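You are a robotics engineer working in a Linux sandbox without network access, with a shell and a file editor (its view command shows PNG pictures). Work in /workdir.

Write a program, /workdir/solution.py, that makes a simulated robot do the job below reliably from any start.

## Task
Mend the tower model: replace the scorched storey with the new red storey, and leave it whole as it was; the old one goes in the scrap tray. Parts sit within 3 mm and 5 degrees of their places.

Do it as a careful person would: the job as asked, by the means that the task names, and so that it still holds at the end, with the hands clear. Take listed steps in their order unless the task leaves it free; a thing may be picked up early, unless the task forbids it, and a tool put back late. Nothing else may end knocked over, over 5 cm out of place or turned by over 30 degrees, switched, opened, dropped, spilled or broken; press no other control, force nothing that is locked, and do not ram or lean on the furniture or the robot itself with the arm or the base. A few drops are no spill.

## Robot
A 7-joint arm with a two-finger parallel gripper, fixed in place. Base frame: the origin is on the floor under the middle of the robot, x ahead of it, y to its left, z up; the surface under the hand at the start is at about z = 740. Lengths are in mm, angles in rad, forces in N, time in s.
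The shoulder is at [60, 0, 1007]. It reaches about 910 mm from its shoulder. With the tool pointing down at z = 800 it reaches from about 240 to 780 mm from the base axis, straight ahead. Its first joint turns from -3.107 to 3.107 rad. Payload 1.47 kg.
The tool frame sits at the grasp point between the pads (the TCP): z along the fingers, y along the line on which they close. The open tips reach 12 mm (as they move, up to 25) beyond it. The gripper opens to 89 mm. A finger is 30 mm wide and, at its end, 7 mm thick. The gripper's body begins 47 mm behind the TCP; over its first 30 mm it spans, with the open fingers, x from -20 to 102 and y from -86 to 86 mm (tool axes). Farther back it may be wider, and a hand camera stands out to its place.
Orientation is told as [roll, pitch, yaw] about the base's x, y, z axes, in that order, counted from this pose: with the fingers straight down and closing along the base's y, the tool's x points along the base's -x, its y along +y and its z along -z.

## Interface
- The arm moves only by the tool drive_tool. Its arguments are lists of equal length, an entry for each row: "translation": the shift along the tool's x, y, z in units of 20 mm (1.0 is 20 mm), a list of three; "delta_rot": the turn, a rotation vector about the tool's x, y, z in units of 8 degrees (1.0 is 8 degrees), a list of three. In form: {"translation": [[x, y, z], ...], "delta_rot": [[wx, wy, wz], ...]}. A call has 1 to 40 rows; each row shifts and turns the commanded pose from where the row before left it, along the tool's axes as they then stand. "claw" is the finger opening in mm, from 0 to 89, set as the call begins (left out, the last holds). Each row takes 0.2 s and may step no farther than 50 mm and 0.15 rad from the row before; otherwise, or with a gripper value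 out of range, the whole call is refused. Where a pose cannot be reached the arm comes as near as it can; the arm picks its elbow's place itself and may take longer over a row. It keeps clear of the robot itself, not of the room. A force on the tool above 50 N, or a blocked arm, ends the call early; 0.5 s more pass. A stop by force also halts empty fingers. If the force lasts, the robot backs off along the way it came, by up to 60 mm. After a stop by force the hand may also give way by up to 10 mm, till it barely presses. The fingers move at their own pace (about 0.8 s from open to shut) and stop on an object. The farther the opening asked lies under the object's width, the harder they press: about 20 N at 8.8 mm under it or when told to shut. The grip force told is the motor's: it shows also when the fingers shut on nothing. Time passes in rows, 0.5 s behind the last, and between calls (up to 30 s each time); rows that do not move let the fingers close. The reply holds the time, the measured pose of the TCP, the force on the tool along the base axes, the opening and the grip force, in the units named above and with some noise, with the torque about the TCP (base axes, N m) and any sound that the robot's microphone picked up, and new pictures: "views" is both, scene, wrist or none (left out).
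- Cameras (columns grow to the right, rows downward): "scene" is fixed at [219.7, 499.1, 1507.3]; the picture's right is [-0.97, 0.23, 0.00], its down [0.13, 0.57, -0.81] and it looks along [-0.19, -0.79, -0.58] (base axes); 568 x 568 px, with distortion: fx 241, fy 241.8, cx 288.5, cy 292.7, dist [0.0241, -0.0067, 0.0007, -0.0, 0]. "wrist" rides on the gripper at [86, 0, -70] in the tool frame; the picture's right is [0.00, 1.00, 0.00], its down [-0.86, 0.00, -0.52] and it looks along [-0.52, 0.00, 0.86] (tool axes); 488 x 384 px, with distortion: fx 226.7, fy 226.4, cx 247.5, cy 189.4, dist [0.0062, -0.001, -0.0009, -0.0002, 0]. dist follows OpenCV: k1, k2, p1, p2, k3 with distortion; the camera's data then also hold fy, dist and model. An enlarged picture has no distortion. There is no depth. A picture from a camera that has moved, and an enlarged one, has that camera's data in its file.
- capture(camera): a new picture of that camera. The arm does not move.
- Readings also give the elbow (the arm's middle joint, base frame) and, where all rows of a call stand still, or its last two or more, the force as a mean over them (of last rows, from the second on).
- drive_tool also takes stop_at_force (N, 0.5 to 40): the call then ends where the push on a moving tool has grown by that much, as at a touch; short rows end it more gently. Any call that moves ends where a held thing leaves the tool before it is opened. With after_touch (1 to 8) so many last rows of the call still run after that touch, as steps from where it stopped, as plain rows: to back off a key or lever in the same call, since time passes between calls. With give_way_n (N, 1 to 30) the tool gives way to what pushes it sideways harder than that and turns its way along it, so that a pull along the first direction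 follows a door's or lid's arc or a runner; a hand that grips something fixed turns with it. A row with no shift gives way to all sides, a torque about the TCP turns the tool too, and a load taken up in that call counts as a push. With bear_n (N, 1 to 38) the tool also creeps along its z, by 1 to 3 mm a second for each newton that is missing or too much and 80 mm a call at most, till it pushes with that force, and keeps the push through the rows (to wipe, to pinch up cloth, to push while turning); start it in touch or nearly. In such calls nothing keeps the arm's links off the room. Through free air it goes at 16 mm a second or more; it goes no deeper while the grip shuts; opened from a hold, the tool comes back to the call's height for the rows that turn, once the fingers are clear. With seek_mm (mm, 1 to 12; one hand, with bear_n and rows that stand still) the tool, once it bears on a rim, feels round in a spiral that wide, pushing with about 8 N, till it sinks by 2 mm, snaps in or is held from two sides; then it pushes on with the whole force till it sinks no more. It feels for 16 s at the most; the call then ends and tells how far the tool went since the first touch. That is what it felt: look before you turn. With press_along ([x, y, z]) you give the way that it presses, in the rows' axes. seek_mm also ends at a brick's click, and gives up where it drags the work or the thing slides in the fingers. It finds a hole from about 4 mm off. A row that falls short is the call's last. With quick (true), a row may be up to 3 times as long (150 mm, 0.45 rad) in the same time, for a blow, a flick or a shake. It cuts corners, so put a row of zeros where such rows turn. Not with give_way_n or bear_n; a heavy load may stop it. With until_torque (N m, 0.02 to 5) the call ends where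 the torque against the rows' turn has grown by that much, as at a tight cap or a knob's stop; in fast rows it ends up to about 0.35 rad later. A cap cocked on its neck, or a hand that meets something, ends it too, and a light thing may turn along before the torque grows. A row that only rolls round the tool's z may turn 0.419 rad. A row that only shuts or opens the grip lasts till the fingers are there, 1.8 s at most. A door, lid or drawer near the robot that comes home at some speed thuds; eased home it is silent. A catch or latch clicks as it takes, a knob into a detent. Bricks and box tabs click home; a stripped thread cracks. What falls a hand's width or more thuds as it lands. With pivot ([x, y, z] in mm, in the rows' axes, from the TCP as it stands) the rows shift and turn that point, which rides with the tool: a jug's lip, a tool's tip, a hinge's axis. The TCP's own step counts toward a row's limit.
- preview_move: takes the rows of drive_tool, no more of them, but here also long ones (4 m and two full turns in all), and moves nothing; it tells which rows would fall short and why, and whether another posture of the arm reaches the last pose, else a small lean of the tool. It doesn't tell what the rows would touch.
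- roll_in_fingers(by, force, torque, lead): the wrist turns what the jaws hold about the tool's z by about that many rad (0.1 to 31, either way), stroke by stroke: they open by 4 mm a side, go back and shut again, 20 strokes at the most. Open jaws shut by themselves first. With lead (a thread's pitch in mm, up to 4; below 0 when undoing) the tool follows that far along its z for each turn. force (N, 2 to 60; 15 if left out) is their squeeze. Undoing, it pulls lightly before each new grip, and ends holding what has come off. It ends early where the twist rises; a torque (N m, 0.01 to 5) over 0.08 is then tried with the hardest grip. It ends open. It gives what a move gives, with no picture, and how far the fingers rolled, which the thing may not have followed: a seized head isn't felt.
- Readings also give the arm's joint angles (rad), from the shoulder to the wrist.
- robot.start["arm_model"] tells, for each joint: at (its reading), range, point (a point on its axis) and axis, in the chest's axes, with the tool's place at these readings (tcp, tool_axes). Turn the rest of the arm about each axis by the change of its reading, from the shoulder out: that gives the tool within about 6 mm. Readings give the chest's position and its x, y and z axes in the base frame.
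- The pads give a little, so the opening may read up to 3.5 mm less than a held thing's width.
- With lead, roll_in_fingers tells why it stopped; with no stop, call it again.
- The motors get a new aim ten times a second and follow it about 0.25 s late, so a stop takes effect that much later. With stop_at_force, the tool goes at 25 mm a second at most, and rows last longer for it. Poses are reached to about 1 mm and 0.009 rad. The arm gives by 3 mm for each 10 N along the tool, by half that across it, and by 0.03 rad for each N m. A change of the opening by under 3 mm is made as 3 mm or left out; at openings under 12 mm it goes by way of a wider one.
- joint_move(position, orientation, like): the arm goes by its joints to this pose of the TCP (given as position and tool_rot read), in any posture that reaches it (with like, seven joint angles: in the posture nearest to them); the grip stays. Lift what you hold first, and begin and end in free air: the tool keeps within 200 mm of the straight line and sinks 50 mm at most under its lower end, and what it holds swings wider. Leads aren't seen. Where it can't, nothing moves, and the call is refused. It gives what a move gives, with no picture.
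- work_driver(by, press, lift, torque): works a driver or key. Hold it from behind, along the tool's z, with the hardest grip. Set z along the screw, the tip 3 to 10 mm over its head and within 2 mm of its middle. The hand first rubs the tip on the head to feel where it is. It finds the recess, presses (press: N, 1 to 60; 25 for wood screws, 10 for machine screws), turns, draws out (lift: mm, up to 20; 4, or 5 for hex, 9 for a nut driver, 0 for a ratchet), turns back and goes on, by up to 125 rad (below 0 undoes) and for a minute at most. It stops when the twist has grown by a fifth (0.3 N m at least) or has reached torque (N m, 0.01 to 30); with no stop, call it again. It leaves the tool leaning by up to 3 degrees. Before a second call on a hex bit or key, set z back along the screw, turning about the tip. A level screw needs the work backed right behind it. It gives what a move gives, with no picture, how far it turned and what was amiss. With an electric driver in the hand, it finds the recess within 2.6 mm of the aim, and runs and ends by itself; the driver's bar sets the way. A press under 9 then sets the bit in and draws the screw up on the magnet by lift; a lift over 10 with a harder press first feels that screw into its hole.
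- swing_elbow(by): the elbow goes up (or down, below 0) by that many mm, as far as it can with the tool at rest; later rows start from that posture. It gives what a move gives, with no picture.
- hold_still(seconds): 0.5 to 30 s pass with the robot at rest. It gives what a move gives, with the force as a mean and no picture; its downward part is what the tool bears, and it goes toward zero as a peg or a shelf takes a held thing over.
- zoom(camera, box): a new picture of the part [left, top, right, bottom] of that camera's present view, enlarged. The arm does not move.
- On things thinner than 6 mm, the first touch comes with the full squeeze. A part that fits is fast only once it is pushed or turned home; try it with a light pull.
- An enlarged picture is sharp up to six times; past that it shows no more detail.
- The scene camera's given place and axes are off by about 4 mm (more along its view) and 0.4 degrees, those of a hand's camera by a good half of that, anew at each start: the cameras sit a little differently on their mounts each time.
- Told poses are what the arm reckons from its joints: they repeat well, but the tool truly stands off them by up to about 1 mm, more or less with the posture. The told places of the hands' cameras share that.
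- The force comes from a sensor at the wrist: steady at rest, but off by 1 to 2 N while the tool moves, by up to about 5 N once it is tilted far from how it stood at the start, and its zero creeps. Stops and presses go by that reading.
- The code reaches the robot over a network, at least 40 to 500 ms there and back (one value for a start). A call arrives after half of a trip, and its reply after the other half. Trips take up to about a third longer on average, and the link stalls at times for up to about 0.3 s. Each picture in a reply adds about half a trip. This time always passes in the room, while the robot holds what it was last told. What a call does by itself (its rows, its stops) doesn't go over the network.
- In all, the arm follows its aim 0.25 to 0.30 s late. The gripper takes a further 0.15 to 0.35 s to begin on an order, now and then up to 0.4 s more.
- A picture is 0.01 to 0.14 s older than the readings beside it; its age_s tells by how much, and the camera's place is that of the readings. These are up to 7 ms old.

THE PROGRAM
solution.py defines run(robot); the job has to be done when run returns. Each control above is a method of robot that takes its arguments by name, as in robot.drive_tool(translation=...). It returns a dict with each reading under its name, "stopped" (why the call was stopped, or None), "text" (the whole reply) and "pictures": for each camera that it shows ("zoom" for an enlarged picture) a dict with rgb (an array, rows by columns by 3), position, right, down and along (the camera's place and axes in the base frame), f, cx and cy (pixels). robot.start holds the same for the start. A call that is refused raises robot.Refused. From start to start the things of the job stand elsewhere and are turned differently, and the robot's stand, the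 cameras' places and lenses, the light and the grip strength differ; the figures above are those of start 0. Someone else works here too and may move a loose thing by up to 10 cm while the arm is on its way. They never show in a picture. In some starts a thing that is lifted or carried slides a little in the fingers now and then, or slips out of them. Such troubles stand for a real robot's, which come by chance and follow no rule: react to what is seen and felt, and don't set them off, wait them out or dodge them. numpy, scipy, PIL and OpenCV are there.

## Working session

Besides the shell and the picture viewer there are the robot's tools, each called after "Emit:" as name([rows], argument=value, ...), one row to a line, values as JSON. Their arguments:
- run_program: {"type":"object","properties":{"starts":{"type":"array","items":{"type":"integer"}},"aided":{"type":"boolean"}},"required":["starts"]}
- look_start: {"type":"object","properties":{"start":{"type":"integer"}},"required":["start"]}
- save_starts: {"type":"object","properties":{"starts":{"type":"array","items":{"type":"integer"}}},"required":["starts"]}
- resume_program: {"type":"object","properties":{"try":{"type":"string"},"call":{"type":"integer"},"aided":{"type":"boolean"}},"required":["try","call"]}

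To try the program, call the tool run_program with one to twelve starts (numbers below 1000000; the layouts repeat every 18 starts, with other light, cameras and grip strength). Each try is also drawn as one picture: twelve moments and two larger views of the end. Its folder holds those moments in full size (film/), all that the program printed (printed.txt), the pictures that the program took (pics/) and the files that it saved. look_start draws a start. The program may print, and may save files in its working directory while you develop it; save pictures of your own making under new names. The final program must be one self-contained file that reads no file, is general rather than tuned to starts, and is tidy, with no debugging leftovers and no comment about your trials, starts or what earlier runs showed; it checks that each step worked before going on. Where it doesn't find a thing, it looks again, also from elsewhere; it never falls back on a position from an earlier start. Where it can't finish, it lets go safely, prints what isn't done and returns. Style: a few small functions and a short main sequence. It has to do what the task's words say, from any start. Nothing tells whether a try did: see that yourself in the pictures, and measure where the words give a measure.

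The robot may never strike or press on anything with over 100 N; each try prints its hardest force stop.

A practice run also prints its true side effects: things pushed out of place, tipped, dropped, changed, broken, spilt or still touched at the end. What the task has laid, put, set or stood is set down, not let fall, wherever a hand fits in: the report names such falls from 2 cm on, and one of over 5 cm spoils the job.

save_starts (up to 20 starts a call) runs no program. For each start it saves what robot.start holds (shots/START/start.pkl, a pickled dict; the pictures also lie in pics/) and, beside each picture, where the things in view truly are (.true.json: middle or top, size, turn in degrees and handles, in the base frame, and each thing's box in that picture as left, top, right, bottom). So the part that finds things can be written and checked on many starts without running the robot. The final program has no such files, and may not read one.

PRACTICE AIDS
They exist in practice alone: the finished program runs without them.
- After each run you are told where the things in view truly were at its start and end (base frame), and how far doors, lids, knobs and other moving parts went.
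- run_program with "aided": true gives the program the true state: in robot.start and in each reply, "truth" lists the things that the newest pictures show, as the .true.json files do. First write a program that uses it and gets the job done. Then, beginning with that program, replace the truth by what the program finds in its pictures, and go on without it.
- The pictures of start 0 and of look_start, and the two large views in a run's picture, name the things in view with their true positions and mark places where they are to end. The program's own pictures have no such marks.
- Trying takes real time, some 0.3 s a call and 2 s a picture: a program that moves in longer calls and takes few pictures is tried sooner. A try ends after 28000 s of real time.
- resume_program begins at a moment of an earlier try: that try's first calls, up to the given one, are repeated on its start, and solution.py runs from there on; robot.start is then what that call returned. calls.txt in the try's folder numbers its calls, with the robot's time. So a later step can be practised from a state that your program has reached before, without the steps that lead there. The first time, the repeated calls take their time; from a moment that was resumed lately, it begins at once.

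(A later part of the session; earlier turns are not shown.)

```bash
cd /workdir && cat src/b_vision.py
```

```text
# ---------------------------------------------------------------- vision

# Colours of upper faces relative to the table's: log red/green, log blue/green, their tolerance,
# and the least and most lightness. Side faces also catch the light that the table throws back.
PAINTS = {
    'red': (0.50, 0.06, 0.22, -1.8, 0.7),
    'blue': (-0.50, 0.53, 0.19, -1.8, 0.8),
    'yellow': (-0.05, -0.50, 0.24, -1.6, 0.8),
    'cream': (-0.18, 0.13, 0.09, -1.1, 1.1),
    'white': (-0.21, 0.25, 0.09, -0.9, 1.3),
    'paper': (-0.21, 0.25, 0.12, -0.3, 1.5),
    'grey': (-0.26, 0.31, 0.15, -1.3, 0.6),
    'slate': (-0.23, 0.30, 0.15, -4.0, -0.1),
    'green': (-0.38, -0.05, 0.19, -1.4, 0.6),
    'wood': (0.0, 0.03, 0.12, -1.2, 1.0),
    'glass': (-0.22, 0.22, 0.40, -4.0, -0.55),
    'hole': (-0.15, 0.20, 0.50, -4.0, -0.65),
    'soot': (-0.05, 0.22, 0.25, -4.0, -0.65),
}
TABLE_GLOW = np.array([0.06, -0.10])
LOOSE = (10, 10, 10, 0.2, 0.2, 0.2)                  # spreads of a pose: three shifts, three turns
UPRIGHT = (20, 20, 0.05, 0.001, 0.001, 0.2)


def tint(rgb):
    """Log red/green, log blue/green and lightness."""
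    red, green, blue = np.moveaxis(np.log(rgb + 4), -1, 0)
    return np.stack([red - green, blue - green, (red + green + blue) / 3], -1)


def ramp(value):
    return np.clip(0.5 + value, 0, 1)


def camera_pose(picture):
    frame = pose(picture['position'])
    axes = np.transpose([picture['right'], picture['down'], picture['along']])
    frame[:3, :3] = Rotation.from_matrix(axes).as_matrix()
    return frame


class Eye:
    """The wrist camera, with the correction to its told place and the table's colour."""

    def __init__(self, robot, arm):
        self.robot, self.arm = robot, arm
        self.lens = robot.start['pictures']['wrist']
        self.mount = inv(arm.pose) @ camera_pose(self.lens)
        self.correction = np.eye(4)
        rgb = self.lens['rgb']
        self.table = np.median(tint(rgb[:len(rgb) // 2].astype(float)), axis=(0, 1))

    def look(self, point=None, radius=70.0):
        """An enlarged view of what lies round the point, or else the whole view."""
        size = np.array(self.lens['rgb'].shape[1::-1])
        corner, span = np.zeros(2), size
        if point is not None:
            local = moved(inv(self.arm.pose @ self.mount), point)
            scale = self.lens['f'] / max(local[2], 1)
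            span = size * np.clip(2 * radius * scale / size[1], 1 / 6, 1)
            middle = local[:2] * scale + (self.lens['cx'], self.lens['cy'])
            corner = np.clip(middle - span / 2, 0, size - span)
        reply = self.robot.zoom(camera='wrist', box=[int(v) for v in (*corner, *(corner + span))])
        return View(self, reply['pictures']['zoom'])


class View:
    """One picture, with the places of the camera and the hand when it was taken."""

    def __init__(self, eye, picture):
        self.eye, self.told = eye, camera_pose(picture)
        self.f, self.centre = picture['f'], np.array([picture['cx'], picture['cy']])
        self.rgb = cv2.GaussianBlur(picture['rgb'].astype(np.float32), (0, 0), 0.8)
        self.hand = self.told @ inv(eye.mount)
        self.fingers = moved(self.hand, hand_blocks(eye.arm.opening)[:5])

    def camera(self):
        return self.told @ self.eye.correction

    def pixels(self, points):
        local = moved(inv(self.camera()), points)
        return self.f * local[..., :2] / np.maximum(local[..., 2:], 1e-3) + self.centre

    def rays(self, pixels):
        return unit(np.c_[(pixels - self.centre) / self.f, np.ones(len(pixels))]) @ self.camera()[:3, :3].T

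    def colours(self, points):
        """The picture's colours at a table of points."""
        pixels = self.pixels(points).astype(np.float32)
        return cv2.remap(self.rgb, pixels, None, cv2.INTER_LINEAR, borderMode=cv2.BORDER_REPLICATE)

    def shows(self, points, blocks):
        """Whether each point is in the picture and not behind a finger or a block."""
        pixels = self.pixels(points)
        inside = ((pixels > 4) & (pixels < np.array(self.rgb.shape[1::-1]) - 5)).all(1)
        return inside & ~hidden(points, self.camera()[:3, 3], np.concatenate([self.fingers, blocks])).any(1)

    def likeness(self, rgb, paints, rise=0.6):
        """How well colours fit a paint, from 0 to 1, on a face whose normal has this rise.
        Paints and rises may also be given one for each row of colours."""
        model = np.array([PAINTS[p] for p in np.atleast_1d(paints)])[:, None]
        seen = tint(rgb) - self.eye.table
        hue = model[..., :2] + TABLE_GLOW * (1 - np.reshape(rise, (-1, 1, 1)))
        gloom = 0.3 * np.clip(-0.8 - seen[..., 2], 0, 1)
        slack = model[..., 2] + gloom - norm(seen[..., :2] - hue, axis=-1)
        light = np.minimum(seen[..., 2] - model[..., 3], model[..., 4] - seen[..., 2])
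        return ramp(slack / 0.06) * ramp(light / 0.3)


def visible(thing, view, others, points, normals):
    """Whether the view shows these points of the thing's surface, and not just edge on."""
    facing = dot(normals, unit(moved(inv(thing.pose), view.camera()[:3, 3]) - points)) > 0.15
    facing[facing] = view.shows(moved(thing.pose, (points + 0.5 * normals)[facing]),
                                np.concatenate([thing.blocks(), others]))
    return facing


Scan = namedtuple('Scan', 'points across outline offsets steps inside outside grain')


def scan_edges(thing, view, others, reach):
    """Scans the picture across the thing's visible edges, up to reach on either side. Gives each
    scan's point and direction in the thing's frame, whether it crosses an outline, the offsets and
    strengths of the steps in colour along it, and how well the paint fits before and behind them."""
    shown = visible(thing, view, others, thing.edges[0] + 0.7 * thing.edges[1], thing.edges[2])
    if shown.sum() < 12:
        raise Mishap(f'the {thing.name} is out of sight')
    points, inward, normals, paints = (column[shown] for column in thing.edges)
    eye = moved(inv(thing.pose), view.camera()[:3, 3])
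    across = unit(np.cross(np.cross(normals, inward), eye - points))
    across *= -np.sign(dot(across, inward))[:, None]
    beyond = hidden(3 * (points + 1.5 * across) - 2 * eye, eye, thing.solids)
    outline = ~(beyond & (paints[:, None] == thing.paints)).any(1)
    grain = norm(eye - points, axis=1).mean() / view.f
    along = np.arange(-int(reach / grain) - 6, int(reach / grain) + 7) * grain
    rgb = view.colours(moved(thing.pose, points[:, None] + along[:, None] * across[:, None]))
    slope = norm(rgb[:, 2:] - rgb[:, :-2], axis=2) / (rgb[:, 1:-1].mean(2) + 20)
    before, here, after = slope[:, 1:-3], slope[:, 2:-2], slope[:, 3:-1]
    peak = (here > before) & (here >= after)
    offsets = along[3:-3] + peak * grain * (after - before) / (4 * here - 2 * before - 2 * after + 1e-6)
    like = view.likeness(rgb, paints, normals @ thing.pose[2, :3])
    return Scan(points, across, outline, offsets, peak * here ** 2 / (here ** 2 + 0.01), like[:, :-6], like[:, 6:], grain)


def solve(scans, prior, so_far, reach):
    """The change of the unknowns that lays the edges on the steps in colour."""
    change = np.zeros(len(prior))
    for blur in np.geomspace(reach / 2, 0.3, 10):
        matrix, vector = np.diag(prior), -prior * so_far
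        for rows, offsets, strengths, grain in scans:
            spread = max(blur, grain)
            votes = strengths * np.exp(-0.5 * ((offsets - (rows @ change)[:, None]) / spread) ** 2)
            weights = 1 / (votes.sum(1) + 0.1) / (2 * spread) ** 2
            matrix = matrix + rows.T @ (rows * (weights * votes.sum(1))[:, None])
            vector = vector + rows.T @ (weights * dot(votes, offsets))
        change = np.linalg.solve(matrix, vector)
    return change


def fit(thing, views, others, reach, spread=LOOSE, camera_spread=(1e-4,) * 6):
    """Refines the thing's pose, and the camera's correction if that is given some spread."""
    eye, first = views[0].eye, thing.pose
    prior = 1 / np.r_[spread, camera_spread] ** 2
    correction = eye.correction
    for span in (reach, reach / 2, 2, 2):
        scans = []
        for view in views:
            scan, to_camera = scan_edges(thing, view, others, span), inv(view.camera()) @ thing.pose
            seen = scan.across @ to_camera[:3, :3].T
            rows = np.c_[scan.across, np.cross(scan.points, scan.across),
                         -seen, -np.cross(moved(to_camera, scan.points), seen)]
            strengths = scan.steps * (0.1 + 0.9 * scan.inside) * (1 - 0.7 * scan.outline[:, None] * scan.outside)
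            scans.append((rows, scan.offsets, strengths, scan.grain))
        change = solve(scans, prior, np.r_[step(first, thing.pose), step(correction, eye.correction)], span)
        thing.pose = thing.pose @ pose(change[:3], change[3:6])
        if len(views) > 1:
            eye.correction = eye.correction @ pose(change[6:9], change[9:])


def rate_marks(thing, view, others):
    """For each kind of mark in sight, how much likelier its colour is there than the body's."""
    if not thing.marks:
        return []
    points, normals, paints = thing.marks
    rgb, rise = view.colours(moved(thing.pose, points)[:, None]), normals @ thing.pose[2, :3]
    agree = (view.likeness(rgb, paints, rise) - view.likeness(rgb, thing.paint, rise))[:, 0]
    shown = visible(thing, view, others, points, normals)
    kinds = [agree[shown & (paints == paint)] for paint in set(paints[shown])]
    return [kind.sum() / (len(kind) + 1) for kind in kinds]


def rate(thing, view, others):
    """Whether the picture bears out the thing's outlines, paint and marks, and a score for that."""
    scan = scan_edges(thing, view, others, 2)
    close = abs(scan.offsets) < thing.size.max() / 120 + scan.grain
    found = (scan.steps * close * (1 - 0.6 * scan.outside)).max(1)[scan.outline] > 0.35
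    edges = found.sum() / max(len(found), thing.size[:2].sum() / 4)
    paint = scan.inside[:, :scan.inside.shape[1] // 2 + 1].max(1).mean()
    marks = rate_marks(thing, view, others)
    return edges > 0.75 and paint > 0.6 and min(marks, default=0) > -0.2, edges + (paint + sum(marks)) / 2


def looks_gone(thing, view, others):
    """Whether the thing's place is in plain sight and much of it shows another colour."""
    points, inward, normals, paints = thing.edges
    points = points + 2 * inward
    shown = visible(thing, view, others, points, normals)
    like = view.likeness(view.colours(moved(thing.pose, points)[:, None]), paints, normals @ thing.pose[2, :3])
    return shown.sum() > thing.size[:2].sum() / 3 and like[shown].mean() < 0.65


def blobs(view, paint, covers, least):
    """Convex outlines of the uncovered patches of this paint that are so many pixels wide at least."""
    mask = (view.likeness(view.rgb, paint) > 0.5).astype(np.uint8)
    for cover in (*view.fingers, *covers):
        cv2.fillConvexPoly(mask, cv2.convexHull(view.pixels(cover).clip(-1e4, 1e4).astype(np.int32)), 0)
    mask = cv2.morphologyEx(mask, cv2.MORPH_OPEN, np.ones((least, least), np.uint8))
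    contours = cv2.findContours(mask, cv2.RETR_EXTERNAL, cv2.CHAIN_APPROX_SIMPLE)[0]
    return [cv2.convexHull(c)[:, 0] for c in sorted(contours, key=cv2.contourArea, reverse=True)]


def match_outline(thing, view, outline, turns, count):
    """Those of the turns, made up to poses, in which the thing's outline fits a patch best."""
    rays = view.rays(outline)
    axis = unit(rays.mean(0))
    frame = Rotation.align_vectors([axis], [(0, 0, 1)])[0].as_matrix()
    angles = np.arange(24) * np.pi / 12
    ways = np.array([np.cos(angles), np.sin(angles)])
    target = ((rays @ frame[:, :2] / (rays @ axis)[:, None]) @ ways).max(0)
    corners = (thing.corners - thing.middle) @ turns.as_matrix().transpose(0, 2, 1) @ frame
    places = np.tile((0.0, 0.0, 300.0), (len(turns), 1))
    for _ in range(4):
        local = corners + places[:, None]
        extent = (local[..., :2] / local[..., 2:] @ ways).max(1)
        places[:, :2] += (target - extent) @ ways.T / 12 * places[:, 2:]
        places *= extent.mean(1, keepdims=True) / target.mean()
    best = []
    for i in np.argsort(abs(extent - target).mean(1))[:40 * count]:
        guess = pose(view.camera()[:3, 3] + frame @ places[i], turns[i].as_rotvec()) @ pose(-thing.middle)
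        if not any((abs(np.diag(inv(other) @ guess)) > 0.97).all() for other in best):
            best.append(guess)
    return best[:count]


def flipped(thing, frame, axis):
    return frame @ pose(thing.middle, np.pi * np.eye(3)[axis]) @ pose(-thing.middle)


def best_fit(thing, view, others, guesses, reach, spread):
    """Fits each guess and keeps the best, in doubt the first; tells whether the picture bears it out."""
    results = [(False, -9.0, thing.pose)]
    for rank, thing.pose in enumerate(guesses):
        with suppress(Mishap):
            fit(thing, [view], others, reach, spread)
            convincing, score = rate(thing, view, others)
            results.append((convincing, score + 0.05 * (rank == 0), thing.pose))
    convincing, _, thing.pose = max(results, key=lambda result: result[1])
    return convincing


def recognise(thing, view, others, outline, upright):
    """Gives the thing the pose that explains a patch best; tells whether that is convincing."""
    level = Rotation.from_euler('z', np.arange(0, 360, 5)[:, None], degrees=True)
    if upright:
        eye = view.camera()[:3, 3]
        guesses = match_outline(thing, view, outline, level, 3)
        for guess in guesses:
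            ray = moved(guess, thing.middle) - eye
            guess[:3, 3] += ray * (TABLE_Z - guess[2, 3]) / ray[2]
    else:
        lying = Rotation.concatenate([level * side for side in Rotation.create_group('O')])
        guesses = match_outline(thing, view, outline, lying, 4)
        guesses += match_outline(thing, view, outline, Rotation.random(6000, random_state=0), 8)
    spread, axes = (UPRIGHT, (2,)) if upright else (LOOSE, (0, 1, 2))
    guesses += [flipped(thing, guess, 2) for guess in guesses]
    best_fit(thing, view, others, guesses, thing.size.max() / 8, spread)
    twins = [thing.pose] + [flipped(thing, thing.pose, axis) for axis in axes]
    return best_fit(thing, view, others, twins, 4, spread)
```

```bash
cd /workdir && cat src/d_plan.py
```

```text
# ---------------------------------------------------------------- the table and what is due

def resting(part, place, yaw, turn=(0, 0, 0)):
    """The part's pose when it is turned so and touches the table with its middle over the place."""
    frame = pose(place, (0, 0, yaw)) @ pose(turn=turn) @ pose(-part.middle)
    return raised(frame, place[2] - moved(frame, part.solids)[..., 2].min())


def apart(a, b):
    return norm((a - b)[:2])


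def distance_to_line(point, a, b):
    return apart(point, a + np.clip(dot(point - a, b - a) / (dot(b - a, b - a) + 1e-9), 0, 1) * (b - a))


class Room:
    """What is known of the table: the things, and where something else stands on it."""

    def __init__(self):
        self.board, self.tray = Thing('baseboard', board()), Thing('scrap tray', tray())
        self.old, self.new = Thing('scorched storey', storey('red', sooty=True)), Thing('red storey', storey('red'))
        ground = Thing('grey storey', storey('grey'))
        upper = [Thing('cream storey', storey('cream', balcony=True)), Thing('yellow storey', storey('yellow')),
                 Thing('blue storey', storey('blue', balcony=True)), Thing('white storey', storey('white')),
                 Thing('roof', roof())]
        self.before, self.after = [ground, self.old, *upper], [ground, self.new, *upper]
        self.parts = [self.old, *self.after]
        self.clutter = np.empty((0, 8, 3))

    def things(self, but=None):
        return [t for t in (self.board, self.tray, *self.parts) if t.pose is not None and t is not but]

    def blocks(self, but=None):
        return np.concatenate([np.empty((0, 8, 3))] + [thing.blocks() for thing in self.things(but)])

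    def obstacles(self, but=None):
        table = block((-2000, 2000), (-2000, 2000), (0, self.place()[2]))
        return np.concatenate([self.blocks(but), self.clutter, [table]])

    def place(self, x=0.0, y=0.0):
        """A point on the table, given in the baseboard's frame."""
        return moved(self.board.pose, np.array([x, y, 0]))

    def on_board(self, thing):
        return apart(thing.centre(), self.place()) < 75

    def free_places(self, part, room):
        """Places before and beside the tower with so much room round them, the handiest first."""
        tower, others = self.place(), [t.centre() for t in self.things(part) if not self.on_board(t)]
        blocks, yaw = np.concatenate([self.blocks(part), self.clutter]), heading(self.board.pose)

        def is_free(place):
            plot = moved(pose(place, (0, 0, yaw)), box((0, 0, 20), (54, 90, 40)))
            return apart(place, tower) > 170 and clearance(plot[None], blocks, room) >= room

        def cost(place):
            crossings = [min(distance_to_line(o, tower, place), distance_to_line(place, tower, o)) < 75 for o in others]
            return apart(place, tower) + 70 * sum(crossings)

        grid = [self.place(x, y) for x in range(-330, 331, 15) for y in range(-270, 1, 15)]
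        return sorted(filter(is_free, grid), key=cost)

    def parking(self, part, room=45):
        return [resting(part, place, heading(self.board.pose)) for place in self.free_places(part, room)[:120:6]]

    def detours(self, part):
        """Sets of poses on the free table from which the part is easier to take:
        upright, on its back end, and tipped so far that it settles upright."""
        places = self.free_places(part, 90)[:60:20] + self.free_places(part, 40)[:1]
        yaws = heading(self.board.pose) + np.radians([0, 45, -45, 90, -90, 135, -135, 180])
        yield [resting(part, place, yaw) for place in places for yaw in yaws[:5]]
        on_end = [(-1.0, 0, 0), (1.0, 0, 0)] if part.name == 'roof' else [(-np.pi / 2, 0, 0)]
        for turns in (on_end, [(0, 0.8, 0), (0, -0.8, 0)]):
            if part.pose[2, 2] < 0.7:
                yield [resting(part, place, yaw, turn) for place in places for yaw in yaws for turn in turns]

    def built(self):
        """The baseboard and the parts that sit on it as they should in the end."""
        built = [self.board]
        for part in self.after:
            if part.missing or part.fallen or not near(part.pose, built[-1].seat(), 4, 3.5):
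                break
            built.append(part)
        return built

    def scrapped(self):
        if self.tray.missing or self.old.missing or self.old.fallen:
            return False
        return (abs(moved(inv(self.tray.pose), self.old.centre()) - (0, 0, 19.5)) < (40, 40, 5)).all()

    def undone(self):
        jobs = [f'set the {part.name} on the tower' for part in self.after[len(self.built()) - 1:]]
        return jobs if self.scrapped() else ['put the scorched storey in the tray'] + jobs

    def tasks(self):
        """The part to move next, then those that may be in its way: each with the poses that it
        may be brought to and the thing that is to bear it, if that is not the table."""
        built = self.built()
        wanted = self.after[len(built) - 1:len(built)] if self.scrapped() else [self.old]
        astray = [part for part in self.parts if part not in built and (part.fallen or self.on_board(part))]
        part = max(astray or wanted, key=lambda other: other.centre()[2])
        if part is self.old:
            yield part, [self.tray.pose @ pose((0, 0, TRAY_FLOOR), (0, 0, yaw))
                         for yaw in np.radians(np.arange(0, 360, 15))], self.tray
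        elif [part] == wanted and len(astray) <= 1:
            yield part, [built[-1].seat()], built[-1]
        else:
            yield part, self.parking(part), None
        for other in sorted(self.parts, key=lambda other: apart(other.centre(), part.centre())):
            above = [p for p in self.parts if apart(p.centre(), other.centre()) < 45
                     and p.centre()[2] > other.centre()[2]]
            if other is not part and apart(other.centre(), part.centre()) < 130 and not above:
                yield other, self.parking(other, 80), None


# ---------------------------------------------------------------- grasps and ways

SIDE_ROOM = 22.0                                     # how much wider than a part the fingers open
GRIP_SHIFTS = sorted(itertools.product((0, 6, -6, 12, -12, 19, -19), (12, 16, 20, 24)),
                     key=lambda shift: abs(shift[0]) + shift[1])

Plan = namedtuple('Plan', 'grasp width goal')


def open_for(width):
    return min(width + SIDE_ROOM, 89.0)


def grasps(part):
    """Ways to turn the tool on a part, in the part's frame, with the width between the fingers."""
    for axis, sign, angle in itertools.product((0, 2, 1), (1, -1), np.radians(np.arange(0, 360, 10))):
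        if part.size[axis] < 85:
            across, first = sign * np.eye(3)[axis], np.eye(3)[axis - 1]
            grasp = pose(part.middle)
            grasp[:3, :3] = np.transpose([np.cross(across, first), across, first])
            yield grasp @ pose(turn=(0, angle, 0)), part.size[axis]


def effort(hand):
    """How awkward a pose of the tool is; infinite if it is out of the question."""
    if hand[2, 2] > -0.3 or not (within_reach(backed(hand, 12)) and within_reach(backed(hand, HOVER + 12))):
        return np.inf
    posture = posture_of(hand)
    return norm(posture[3:5]) + 0.02 * abs(posture[5])


def hand_fits(hand, width, obstacles):
    """Whether the hand has room at a pose, shut and open, and on the way to it."""
    blocks = np.concatenate([hand_blocks(width), hand_blocks(open_for(width))])
    return all(clearance(moved(backed(hand, back), blocks), obstacles, 3) >= 3 for back in (0, HOVER / 2, HOVER))


def choose(room, arm, part, goals):
    """The least awkward grasp that takes the part to one of the goals."""
    obstacles = room.obstacles(part)
    ways = [(turned, width) for turned, width in grasps(part) if effort(part.pose @ turned) < np.inf]

    @cache
    def holds(way):
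        turned, width = ways[way]
        shifted = [turned @ pose((shift, 0, -back)) for shift, back in GRIP_SHIFTS]
        return [grasp for grasp in shifted if clearance(moved(grasp, hand_blocks(width + 4)), part.solids) > 1.5
                and hand_fits(part.pose @ grasp, width, obstacles)]

    options = sorted((effort(part.pose @ turned) + effort(goal @ turned) + 0.01 * rank + 0.3 * (width != 54), way, rank)
                     for way, (turned, width) in enumerate(ways) for rank, goal in enumerate(goals))
    plans = (next((Plan(grasp, ways[way][1], goals[rank]) for grasp in holds(way)
                   if hand_fits(goals[rank] @ grasp, ways[way][1], obstacles)), None)
             for cost, way, rank in options if cost < np.inf)
    for plan in itertools.islice(filter(None, plans), 40):
        take, leave = part.pose @ plan.grasp, plan.goal @ plan.grasp
        if arm.reaches([backed(take), take, raised(take, LIFT), raised(leave, LIFT), leave, backed(leave)]):
            return plan
    return None


def route(arm, goal, blocks, obstacles):
    """Stops on a short way to the goal on which the blocks that ride with the tool stay clear."""
    start, end = arm.pose[:3, 3], goal[:3, 3]
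    margin = min(15, *(clearance(moved(hand, blocks), obstacles) - 2 for hand in (arm.pose, goal)))
    options = [[goal]]
    for height in (start[2], end[2], *np.arange(min(start[2], end[2]) + 30, 1130, 30)):
        up, over = raised(arm.pose, height - start[2]), raised(goal, height - end[2])
        inward = (posture_of(up) + posture_of(over)) / 2
        inward[:2] = SHOULDER[:2] + 370 * unit(inward[:2] - SHOULDER[:2])
        via = hand_pose(inward)
        options += [[up, over, goal], [up, via, over, goal], [via, over, goal], [up, via, goal], [via, goal]]

    def length(stops):
        return norm(np.diff([start] + [stop[:3, 3] for stop in stops], axis=0), axis=1).sum()

    for stops in sorted(options, key=length):
        stops = [b for a, b in zip([arm.pose] + stops, stops) if not near(a, b, 0.1, 0.1)] or [goal]
        if (all(clearance(moved(hand, blocks), obstacles, 15) >= margin for hand in arm.way(stops, 12))
                and arm.reaches(stops)):
            return stops
    return None
```

```bash
cd /workdir && cat src/e_job.py; cat src/z_dev.py; cat build.sh ed.py rep.py summ.py
```

```text
# ---------------------------------------------------------------- looking

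class Scout:
    """Moves the hand about the table, and finds and measures what is on it."""

    def __init__(self, robot):
        self.arm, self.room = Arm(robot), Room()
        self.eye = Eye(robot, self.arm)

    def travel(self, goal, opening=None):
        """Goes round what is on the table to the goal; tells whether there is a way."""
        blocks = hand_blocks(self.arm.opening)
        if opening:
            blocks = np.concatenate([blocks, hand_blocks(opening)])
        if self.arm.held:
            blocks = np.concatenate([blocks, moved(inv(self.arm.pose), self.arm.held.blocks())])
        stops = within_reach(goal) and route(self.arm, goal, blocks, self.room.obstacles(self.arm.held))
        for stop in stops or []:
            self.arm.move(stop, **({'claw': float(opening)} if opening else {}))
        return bool(stops)

    def measure(self, thing, guesses=(), spread=LOOSE):
        """Looks for the thing where it should be and corrects its pose; tells whether it is there."""
        expected, spread = thing.pose, spread if thing in self.room.parts else UPRIGHT
        view = self.eye.look(thing.centre(), 0.75 * thing.size.max())
        thing.missing = not best_fit(thing, view, self.room.blocks(thing), [expected, *guesses], 10, spread)
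        if thing.missing:
            thing.pose = expected
        return not thing.missing

    def spot(self, thing):
        """Tries the patches of the thing's colour that can be seen from here."""
        wide, last, others = self.eye.look(), thing.pose, self.room.blocks(thing)
        lookalikes = [b for other in self.room.things(thing) for b in other.blocks()
                      if other.paint == thing.paint and not other.missing]
        present = [self.room.clutter] + [other.blocks() for other in self.room.things(thing) if not other.missing]
        camera = wide.camera()[:3, 3]
        for patch in blobs(wide, thing.paint, lookalikes, 5)[:6]:
            rays = wide.rays(patch)
            ray = unit(rays.min(0) + rays.max(0))
            distance = (TABLE_Z + 15 - camera[2]) / min(ray[2], -0.05)
            radius = norm(rays - ray, axis=1).max() * distance
            if not 0.3 < radius / thing.size.max() < 2 or distance > 900:
                continue
            point = camera + distance * ray
            view = self.eye.look(point, max(1.3 * radius, 0.8 * thing.size.max()))
            outlines = [o for o in blobs(view, thing.paint, lookalikes, 7)
                        if cv2.pointPolygonTest(o, view.pixels(point).tolist(), False) > 0]
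            if (outlines and recognise(thing, view, others, outlines[0], thing not in self.room.parts)
                    and thing.blocks()[..., 2].min() > TABLE_Z - 12
                    and clearance(thing.blocks(), np.concatenate(present)) > -12):
                thing.missing = False
                return True
        thing.pose = last
        return False

    def lookouts(self, first=None):
        """Poses of the hand from which the table can be seen, beginning with this point of it."""
        points = [self.room.place(x, y) for x, y in ((40, 0), (280, 30), (-220, -20), (0, -200))]
        hands = []
        for twist, point in itertools.product((0, 1.4, -1.4), ([] if first is None else [first]) + points):
            hands += list(filter(within_reach, [aimed(point, 380, twist, 0.55), aimed(point, 450, twist, 0.7)]))[:1]
        return hands

    def rise(self):
        return any(self.travel(hand, 89) for hand in self.lookouts())

    def search(self, thing, skip=0):
        """Looks for the thing from here and then from elsewhere, skipping so many of these places at first."""
        hands = [self.arm.pose] + self.lookouts(None if thing.pose is None else np.r_[thing.centre()[:2], TABLE_Z])
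        for hand in hands[skip:] + hands[:skip]:
            if (hand is self.arm.pose or self.travel(hand, 89)) and self.spot(thing):
                return
        raise Stuck(f'the {thing.name} was not found')

    def review(self, but):
        """Makes sure that the loose things in sight still lie where they were seen."""
        view = self.eye.look()
        for thing in self.room.things(but):
            expected = thing.pose
            if not self.room.on_board(thing) and looks_gone(thing, view, self.room.blocks(thing)):
                if not self.measure(thing) or not near(thing.pose, expected, 8, 8):
                    raise Mishap(f'the {thing.name} is not where it was seen')

    def find_tower(self):
        """Finds the tower, then measures it and the camera's true place from several sides."""
        room = self.room
        levels = [(room.board, 0.0)] + [(part, BOARD + STOREY * i) for i, part in enumerate(room.before)]
        whole = Thing('tower', [(b + (0, 0, z), paint) for part, z in levels for b, paint in part.pieces])
        for swing in (0, -0.4, -0.4, -0.4, 1.6, 0.4):
            turn = pose(SHOULDER, (0, 0, swing)) @ pose(-SHOULDER)
            if swing and self.arm.reaches([turn @ self.arm.pose]):
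                self.arm.move(turn @ self.arm.pose)
            if self.spot(whole):
                break
        else:
            raise Stuck('the tower was not found')
        views = []
        for sight in ((0, 0.3, 0), (1.5, 0.55, 0.4), (-1.5, 0.55, -0.4), (0, 0.75, 0), None):
            for part, z in levels:
                part.pose, part.missing = raised(whole.pose, z), False
            middle = room.place() + (0, 0, 125)
            if sight and self.travel(aimed(middle, 290, *sight), 89):
                views.append(self.eye.look(middle, 150))
                fit(whole, views, room.clutter, 6, (9, 9, 2, 0.003, 0.003, 0.1), (2.5,) * 3 + (0.004,) * 3)
        if sum(rate(whole, view, room.clutter)[0] for view in views) < 2:
            raise Stuck('the tower does not look as expected')

    def note_clutter(self):
        """Marks what stands white on the table, such as the leaflet, as a heap to keep clear of."""
        view = self.eye.look()
        grid = np.array([[self.room.place(x, y) for x in range(-450, 451, 10)] for y in range(-300, 451, 10)])
        shown = view.shows(grid.reshape(-1, 3), self.room.blocks()).reshape(grid.shape[:2])
        white = (shown & (view.likeness(view.colours(grid), 'paper') > 0.3)).astype(np.uint8)
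        white = cv2.morphologyEx(white, cv2.MORPH_OPEN, np.ones((3, 3), np.uint8))
        white = cv2.morphologyEx(white, cv2.MORPH_CLOSE, np.ones((15, 15), np.uint8))
        heights = np.minimum(40 * cv2.distanceTransform(white, cv2.DIST_L2, 3), 280)
        self.room.clutter = np.array([
            point + block((-10, 10), (-10, 10), (0, height))
            for point, height in zip(grid[::2, ::2].reshape(-1, 3), heights[::2, ::2].ravel()) if height > 0
        ]).reshape(-1, 8, 3)


# ---------------------------------------------------------------- handling

class Worker(Scout):
    """Carries and stacks the parts, and checks each step."""

    def confirm(self, thing, expected):
        if not self.measure(thing) or not near(thing.pose, expected, 4, 4):
            raise Mishap(f'the {thing.name} is not where it should be')

    def take(self, part, plan, wary):
        """Closes in on the part, looking at it on the way, and lifts it."""
        seen = part.pose
        if not self.travel(backed(seen @ plan.grasp), open_for(plan.width)):
            raise Mishap(f'there is no clear way to the {part.name}')
        if wary:
            self.review(part)
        for distance in (45, 0, 0):
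            self.confirm(part, seen)
            self.arm.home_in(backed(part.pose @ plan.grasp, distance))
        self.arm.grip(0)
        if abs(self.arm.opening - plan.width) < 5:
            self.arm.held, self.arm.width = part, plan.width
            if not self.arm.move(raised(self.arm.pose, LIFT), 5, stop_at_force=10):
                return
            self.arm.lower(LIFT, 2)
        self.let_go()
        part.missing = True
        raise Mishap(f'the {part.name} did not come with the hand')

    def hold_over(self, goal, offset):
        """Sees how the part sits in the fingers and brings it to this offset from the goal."""
        part, hand = self.arm.held, self.arm.pose
        slid = [hand @ pose((0, 0, sink), (0, angle, 0)) @ inv(hand) @ part.pose
                for sink, angle in ((9, 0), (3, 0.2), (3, -0.2), (3, 0.4), (3, -0.4))]
        gripped = abs(hand[:3, 1] @ part.pose[:3, :3]) > 0.7
        if not self.measure(part, slid, np.r_[np.where(gripped, 1, 10), np.where(gripped, 0.2, 0.015)]):
            raise Mishap(f'the {part.name} is not seen in the fingers')
        self.arm.home_in(pose(offset) @ goal @ inv(part.pose) @ self.arm.pose)

    def put(self, part, plan, support, wary):
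        """Sets the held part down at the goal and lets go of it once it is borne there."""
        if not self.travel(raised(plan.goal, LIFT) @ plan.grasp):
            raise Mishap(f'there is no clear way for the {part.name}')
        if wary:
            self.review(part)
        self.hold_over(plan.goal, (0, 0, 20))
        for x, y in ((0, 0), (0, 0), (1.5, 0), (-1.5, 0), (0, 1.5), (0, -1.5)):
            self.hold_over(plan.goal, (x, y, 12))
            self.arm.lower(22, 1.5)
            if part.pose[2, 3] - plan.goal[2, 3] < 5:
                part.fallen = False
                self.let_go()
                self.measure(part)
                return
            self.arm.move(raised(self.arm.pose, 8), 4)
        if support:
            support.missing = True
        raise Mishap(f'the {part.name} does not go down')

    def let_go(self):
        self.arm.held = None
        self.arm.grip(open_for(self.arm.opening - 4))
        self.arm.move(backed(self.arm.pose), 12)

    def carry(self, wary):
        """Makes the move that is due, or else one that makes it possible."""
        for part, goals, support in self.room.tasks():
            for poses in itertools.chain([goals], self.room.detours(part)):
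                plan = choose(self.room, self.arm, part, poses)
                if not plan:
                    continue
                support = support if poses is goals else None
                if support in self.room.parts:
                    self.travel(backed(plan.goal @ plan.grasp, 20), open_for(plan.width))
                    self.confirm(support, support.pose)
                    plan = plan._replace(goal=support.seat())
                self.take(part, plan, wary)
                self.put(part, plan, support, wary)
                return
        part = next(self.room.tasks())[0]
        part.missing = True
        raise Mishap(f'there is no grasp on the {part.name}')

    def set_aside(self):
        """Sets the held part down on the free table, turned as it is."""
        part = self.arm.held
        grasp, turn = inv(part.pose) @ self.arm.pose, step(np.eye(4), part.pose)[3:]
        with suppress(Mishap):
            self.arm.move(raised(self.arm.pose, 15), 5, stop_at_force=10)
            for place in self.room.free_places(part, 50)[:120:6]:
                if self.travel(raised(resting(part, place, 0, turn), LIFT) @ grasp):
                    break
        if self.arm.held:
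            self.arm.lower(part.blocks()[..., 2].min() - TABLE_Z + 20, 2.5)
            part.missing = True
            self.let_go()

    def recover(self):
        """Gets the hand empty and clear after a mishap."""
        with suppress(Mishap):
            if self.arm.held:
                self.set_aside()
            else:
                self.arm.move(backed(self.arm.pose, 50), 5, stop_at_force=15)

    def mend(self):
        """Moves one part after another until all is in place, whatever befalls them on the way."""
        moves = failures = 0
        while self.room.undone():
            try:
                for thing in (self.room.tray, *self.room.parts):
                    if thing.missing:
                        self.search(thing, max(failures - 2, 0))
                if self.room.undone():
                    self.carry(wary=not failures)
                moves, failures = moves + 1, 0
            except Mishap as mishap:
                print(f'{mishap}; trying again')
                self.recover()
                if failures > 1:
                    self.rise()
                moves, failures = moves + 1, failures + 1
            if (failures > 8 or moves > 40) and self.room.undone():
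                raise Stuck('too many attempts went wrong')


def run(robot):
    worker = Worker(robot)
    try:
        worker.find_tower()
        worker.note_clutter()
        worker.mend()
        print('The tower is mended.')
    except (Stuck, Mishap, robot.Refused) as trouble:
        print(f'Stopped: {trouble}. Not done: {"; ".join(worker.room.undone())}.')
        worker.recover()
    if worker.room.board.pose is not None:
        with suppress(Mishap):
            worker.rise()


# ================= development harness (not part of the final program)
import pickle as _pk, time as _tm, traceback as _tb, sys as _sys
_run = run
_LOG = open('log.txt', 'w', buffering=1)
_VIEWS = []
_T = {}
_NAMES = {'roof': 'model roof', 'baseboard': 'tower baseboard', 'tower': 'tower baseboard'}
_STATE = {'t': 0, 'n': 0}
def _log(*a): print('%6.1f #%d' % (_STATE['t'], _STATE['n']), *a, file=_LOG)
def _f(v, d=1): return '[' + ' '.join('%.*f' % (d, x) for x in v) + ']'
def _desc(frame):
    return _f(frame[:3, 3]) + ' yaw %.1f tilt %.1f' % (np.degrees(np.arctan2(frame[1, 0], frame[0, 0])), np.degrees(np.arccos(np.clip(frame[2, 2], -1, 1))))
def _truth(thing):
    t = _T.get(_NAMES.get(thing.name, thing.name))
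    if not t or 'centre' not in t or thing.pose is None: return ''
    lo, hi = thing.solids.reshape(-1, 3).min(0), thing.solids.reshape(-1, 3).max(0)
    c = moved(thing.pose, (lo + hi) / 2) - (0, 0, .5 * ('storey' in thing.name))
    if thing.name in ('tower', 'baseboard'): c = moved(thing.pose, np.array([0, 0, 12.]))
    e = (np.degrees(np.arctan2(thing.pose[1, 0], thing.pose[0, 0])) - t['yaw'] + 180) % 360 - 180
    return ' ERR ' + _f(c - t['centre']) + ' %.1f truetilt %s' % (e, t.get('tilt'))
class _Spy:
    def __init__(s, robot): s.r = robot; s.start = robot.start; s.Refused = robot.Refused; s.note(robot.start)
    def note(s, o):
        for t in o.get('truth') or []: _T[t['name']] = {**_T.get(t['name'], {}), **t}
        _STATE['t'] = o.get('time_s', _STATE['t'])
    def __getattr__(s, name):
        def call(**k):
            o = getattr(s.r, name)(**k); _STATE['n'] += 1; s.note(o)
            if name == 'drive_tool':
                extra = [x for x in o if x.startswith('out of')]
                _log('   drive', len(k['translation']), {a: b for a, b in k.items() if a not in ('translation', 'delta_rot')}, o['position'], o['tool_rot'], 'F', o['wrist_force'], 'op', o['opening'], 'j7', o['joint angles'][6], o['stopped'] or '', extra or '')
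            elif name == 'preview_move' and 'would fall short' in o: _log('   preview', o['would fall short'][-110:])
            return o
        return call
def _wrap(owner, name, show):
    f = getattr(owner, name) if owner else globals()[name]
    def g(*a, **k):
        t = _tm.process_time()
        try: r = f(*a, **k)
        except Exception as e: _log(name, 'raised', repr(e)); raise
        _log(name, show(r, *a, **k), '(%.1fs)' % (_tm.process_time() - t)); return r
    if owner: setattr(owner, name, g)
    else: globals()[name] = g
_look = Eye.look
def _look2(self, *a, **k):
    v = _look(self, *a, **k); v.n = _STATE['n']
    _VIEWS.append(dict(n=v.n, told=v.told, f=v.f, centre=v.centre, opening=self.arm.opening, correction=self.correction, truth=dict(_T), poses={t.name: t.pose for t in _W[0].room.things()}, fits=[]))
    return v
Eye.look = _look2
def _rates(thing, view, others):
    try: scan = scan_edges(thing, view, others, 2)
    except Exception: return (0, 0, 0)
    found = (scan.steps * (abs(scan.offsets) < thing.size.max() / 120 + scan.grain) * (1 - .6 * scan.outside)).max(1)[scan.outline] > 0.35
    return (found.sum() / max(len(found), thing.size[:2].sum() / 4), scan.inside[:, :scan.inside.shape[1] // 2 + 1].max(1).mean(), *sorted(rate_marks(thing, view, others)))
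def _bf(r, thing, view, others, guesses, reach, spread):
    q = _rates(thing, view, others) if thing.pose is not None else (0, 0, 0)
    _VIEWS[-1]['fits'].append((thing.name, thing.pose, q, guesses, reach, spread))
    return '%s n=%d %s %s ' % (thing.name, len(guesses), 'ok' if r else 'NO', _f(q, 2)) + (_desc(thing.pose) + _truth(thing) if thing.pose is not None else '')
_wrap(None, 'best_fit', _bf)
_wrap(None, 'choose', lambda r, room, arm, part, goals: '%s %d goals -> %s' % (part.name, len(goals), r and (_f(r[0][:3, 3]), float(r[1]), _f(posture_of(part.pose @ r[0])[3:], 2), _f(posture_of(r[2] @ r[0])[3:], 2), _desc(inv(room.board.pose) @ r[2]))))
_wrap(None, 'route', lambda r, *a: r and [_f(s[:3, 3], 0) for s in r])
_wrap(Scout, 'find_tower', lambda r, w: _desc(w.room.board.pose) + _truth(w.room.board) + ' corr ' + _f(step(np.eye(4), w.eye.correction), 4))
_wrap(Scout, 'note_clutter', lambda r, w: len(w.room.clutter))
_wrap(Scout, 'spot', lambda r, w, t, *a, **k: (t.name, r))
_wrap(Worker, 'put', lambda r, w, p, plan, *a: '=========== ' + p.name + ' ' + _desc(inv(w.room.board.pose) @ p.pose) + ' off ' + _f(step(plan.goal, p.pose) * [1, 1, 1, 57.3, 57.3, 57.3]))
_wrap(Worker, 'carry', lambda r, *a, **k: '')
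_gone = looks_gone
def looks_gone(thing, view, others):
    r = _gone(thing, view, others)
    if r: _log('GONE?', thing.name)
    return r
_lg = Worker.let_go
def _lg2(self):
    if self.arm.held: _log('release', self.arm.held.name, _desc(inv(self.room.board.pose) @ self.arm.held.pose))
    _lg(self)
Worker.let_go = _lg2
_ho = Worker.hold_over
def _ho2(self, goal, offset):
    part = self.arm.held; a = inv(self.arm.pose) @ part.pose
    _ho(self, goal, offset)
    d = step(np.eye(4), inv(self.arm.pose) @ part.pose @ inv(a)) * [1, 1, 1, 57.3, 57.3, 57.3]
    if abs(d).max() > 2.5: _log('SLID', part.name, _f(d))
Worker.hold_over = _ho2
_W = []
_init = Worker.__init__
def _init2(self, robot): _W.append(self); _init(self, robot)
Worker.__init__ = _init2
def run(robot):
    try: _run(_Spy(robot))
    finally:
        w = _W[0]
        _pk.dump(dict(views=_VIEWS, mount=w.eye.mount, table=w.eye.table, clutter=w.room.clutter), open('views.pkl', 'wb'))
        print('t=%.0f calls=%d cpu=%.0f' % (_STATE['t'], _STATE['n'], _tm.process_time()))
#!/bin/bash
cd /workdir
cat src/[a-e]_*.py > clean.py
if [ "$1" = final ]; then cp clean.py solution.py; else cat clean.py src/z_dev.py $1 > solution.py; fi
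python -m py_compile solution.py && wc -l clean.py
def sub(path, old, new, count=1):
    s = open(path).read()
    assert s.count(old) >= 1, (path, old[:60])
    assert count != 1 or s.count(old) == 1, ('not unique', path, old[:60])
    open(path, 'w').write(s.replace(old, new))
def between(path, start, end, new):
    s = open(path).read(); a = s.index(start); b = s.index(end, a) if end else len(s)
    open(path, 'w').write(s[:a] + new + s[b:])
A, B, C, D, E, Z = ['/workdir/src/' + n + '.py' for n in ('a_geometry', 'b_vision', 'c_arm', 'd_plan', 'e_job', 'z_dev')]
"""Replay helper: rebuilds Views from a run folder."""
import pickle, sys, glob, types, importlib, numpy as np, cv2
import clean as S
def load(run):
    d=pickle.load(open(f'{run}/views.pkl','rb')); out=[]
    files=sorted(glob.glob(f'{run}/pics/*_zoom.png'),key=lambda f:int(f.split('/')[-1].split('_')[0]))
    for r,f in zip(d['views'],files):
        eye=types.SimpleNamespace(mount=d['mount'],table=d['table'],correction=r['correction'],arm=types.SimpleNamespace(opening=r['opening']))
        rgb=cv2.imread(f)[...,::-1].copy(); t=r['told']
        v=S.View(eye,dict(rgb=rgb,position=t[:3,3],right=t[:3,0],down=t[:3,1],along=t[:3,2],f=r['f'],cx=r['centre'][0],cy=r['centre'][1])); v.rec=r; v.raw=rgb; v.n=r['n']; v.run=run; v.clutter=d['clutter']
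        out.append(v)
    return out
def room_of(v):
    room=S.Room()
    for t in (room.board,room.tray,*room.parts): t.pose=v.rec['poses'].get(t.name)
    return room
def thing_of(room,name):
    for t in (room.board,room.tray,*room.parts):
        if t.name==name: return t
    levels=[(room.board,0.0)]+[(p,S.BOARD+S.STOREY*i) for i,p in enumerate(room.before)]
    return S.Thing('tower',[(b+(0,0,z),paint) for p,z in levels for b,paint in p.pieces])
def draw(v,thing=None,others=None,sc=1,text=''):
    im=(255*(v.raw/255.)**0.75).astype(np.uint8); im=cv2.resize(im,None,fx=sc,fy=sc,interpolation=cv2.INTER_CUBIC)
    P=lambda p:((v.pixels(p)+.5)*sc-.5).round().astype(int)
    for f in v.fingers: cv2.polylines(im,[cv2.convexHull(P(f).clip(-1e4,1e4).astype(np.int32))],True,(90,90,255),1)
    if thing is not None and thing.pose is not None:
        try:
            pts,ac,ol,off,st,_,_,gr=S.scan_edges(thing,v,others,2)
            ok=(st*(abs(off)<0.5+gr)).max(1)>0.15
            for p,o,k in zip(P(S.moved(thing.pose,pts)),ol,ok): cv2.circle(im,tuple(map(int,p)),1,((0,255,0) if k else (255,0,255)) if o else (0,255,255),-1)
        except S.Mishap: pass
    cv2.putText(im,f'{v.run.split("/")[-1]} #{v.n} {text}',(3,12),0,.42,(255,255,0),1)
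    return im
def sheet(ims,cols,f='pics/a.png'):
    h=max(i.shape[0] for i in ims); w=max(i.shape[1] for i in ims)
    ims=[np.pad(i,((0,h-i.shape[0]),(0,w-i.shape[1]),(0,0))) for i in ims]
    while len(ims)%cols: ims.append(ims[0]*0)
    cv2.imwrite(f,np.vstack([np.hstack(ims[i:i+cols]) for i in range(0,len(ims),cols)])[...,::-1])
def show(v,sc=1):
    if not v.rec['fits']: return draw(v,sc=sc)
    name,pose,r=v.rec['fits'][-1][:3]; room=room_of(v); t=thing_of(room,name); o=room.blocks(t) if name!='tower' else np.empty((0,8,3)); t.pose=pose
    return draw(v,t,o,sc,'%s %.2f %.2f'%(name,*r[:2]))
if __name__=='__main__':
    V={v.n:v for v in load(sys.argv[1])}; sheet([show(V[int(n)]) for n in sys.argv[2:]],4)
import sys,glob,re,numpy as np
for run in sorted(sum([glob.glob(f'runs/{a}_start*') for a in sys.argv[1:]],[]),key=lambda r:(r[:8],int(r.split('start')[1].split('_')[0]))):
    L=open(run+'/log.txt').read().split('\n')
    print('##',run, [l[l.index('yaw'):] for l in L if ' find_tower' in l and 'yaw' in l], sum('=====' in l for l in L),'puts')
    low=[l[:170] for l in L if 'SLID' in l or 'carry raised' in l or re.search(r'n=[16] NO',l) or ((m:=re.search(r'n=[16] ok \[(\S+) ([\d.]+)',l)) and (float(m[1])<0.8 or float(m[2])<0.7))]
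    for l in low[:10]: print('   ',l)
    if len(low)>10: print('    ... %d low'%len(low))
```

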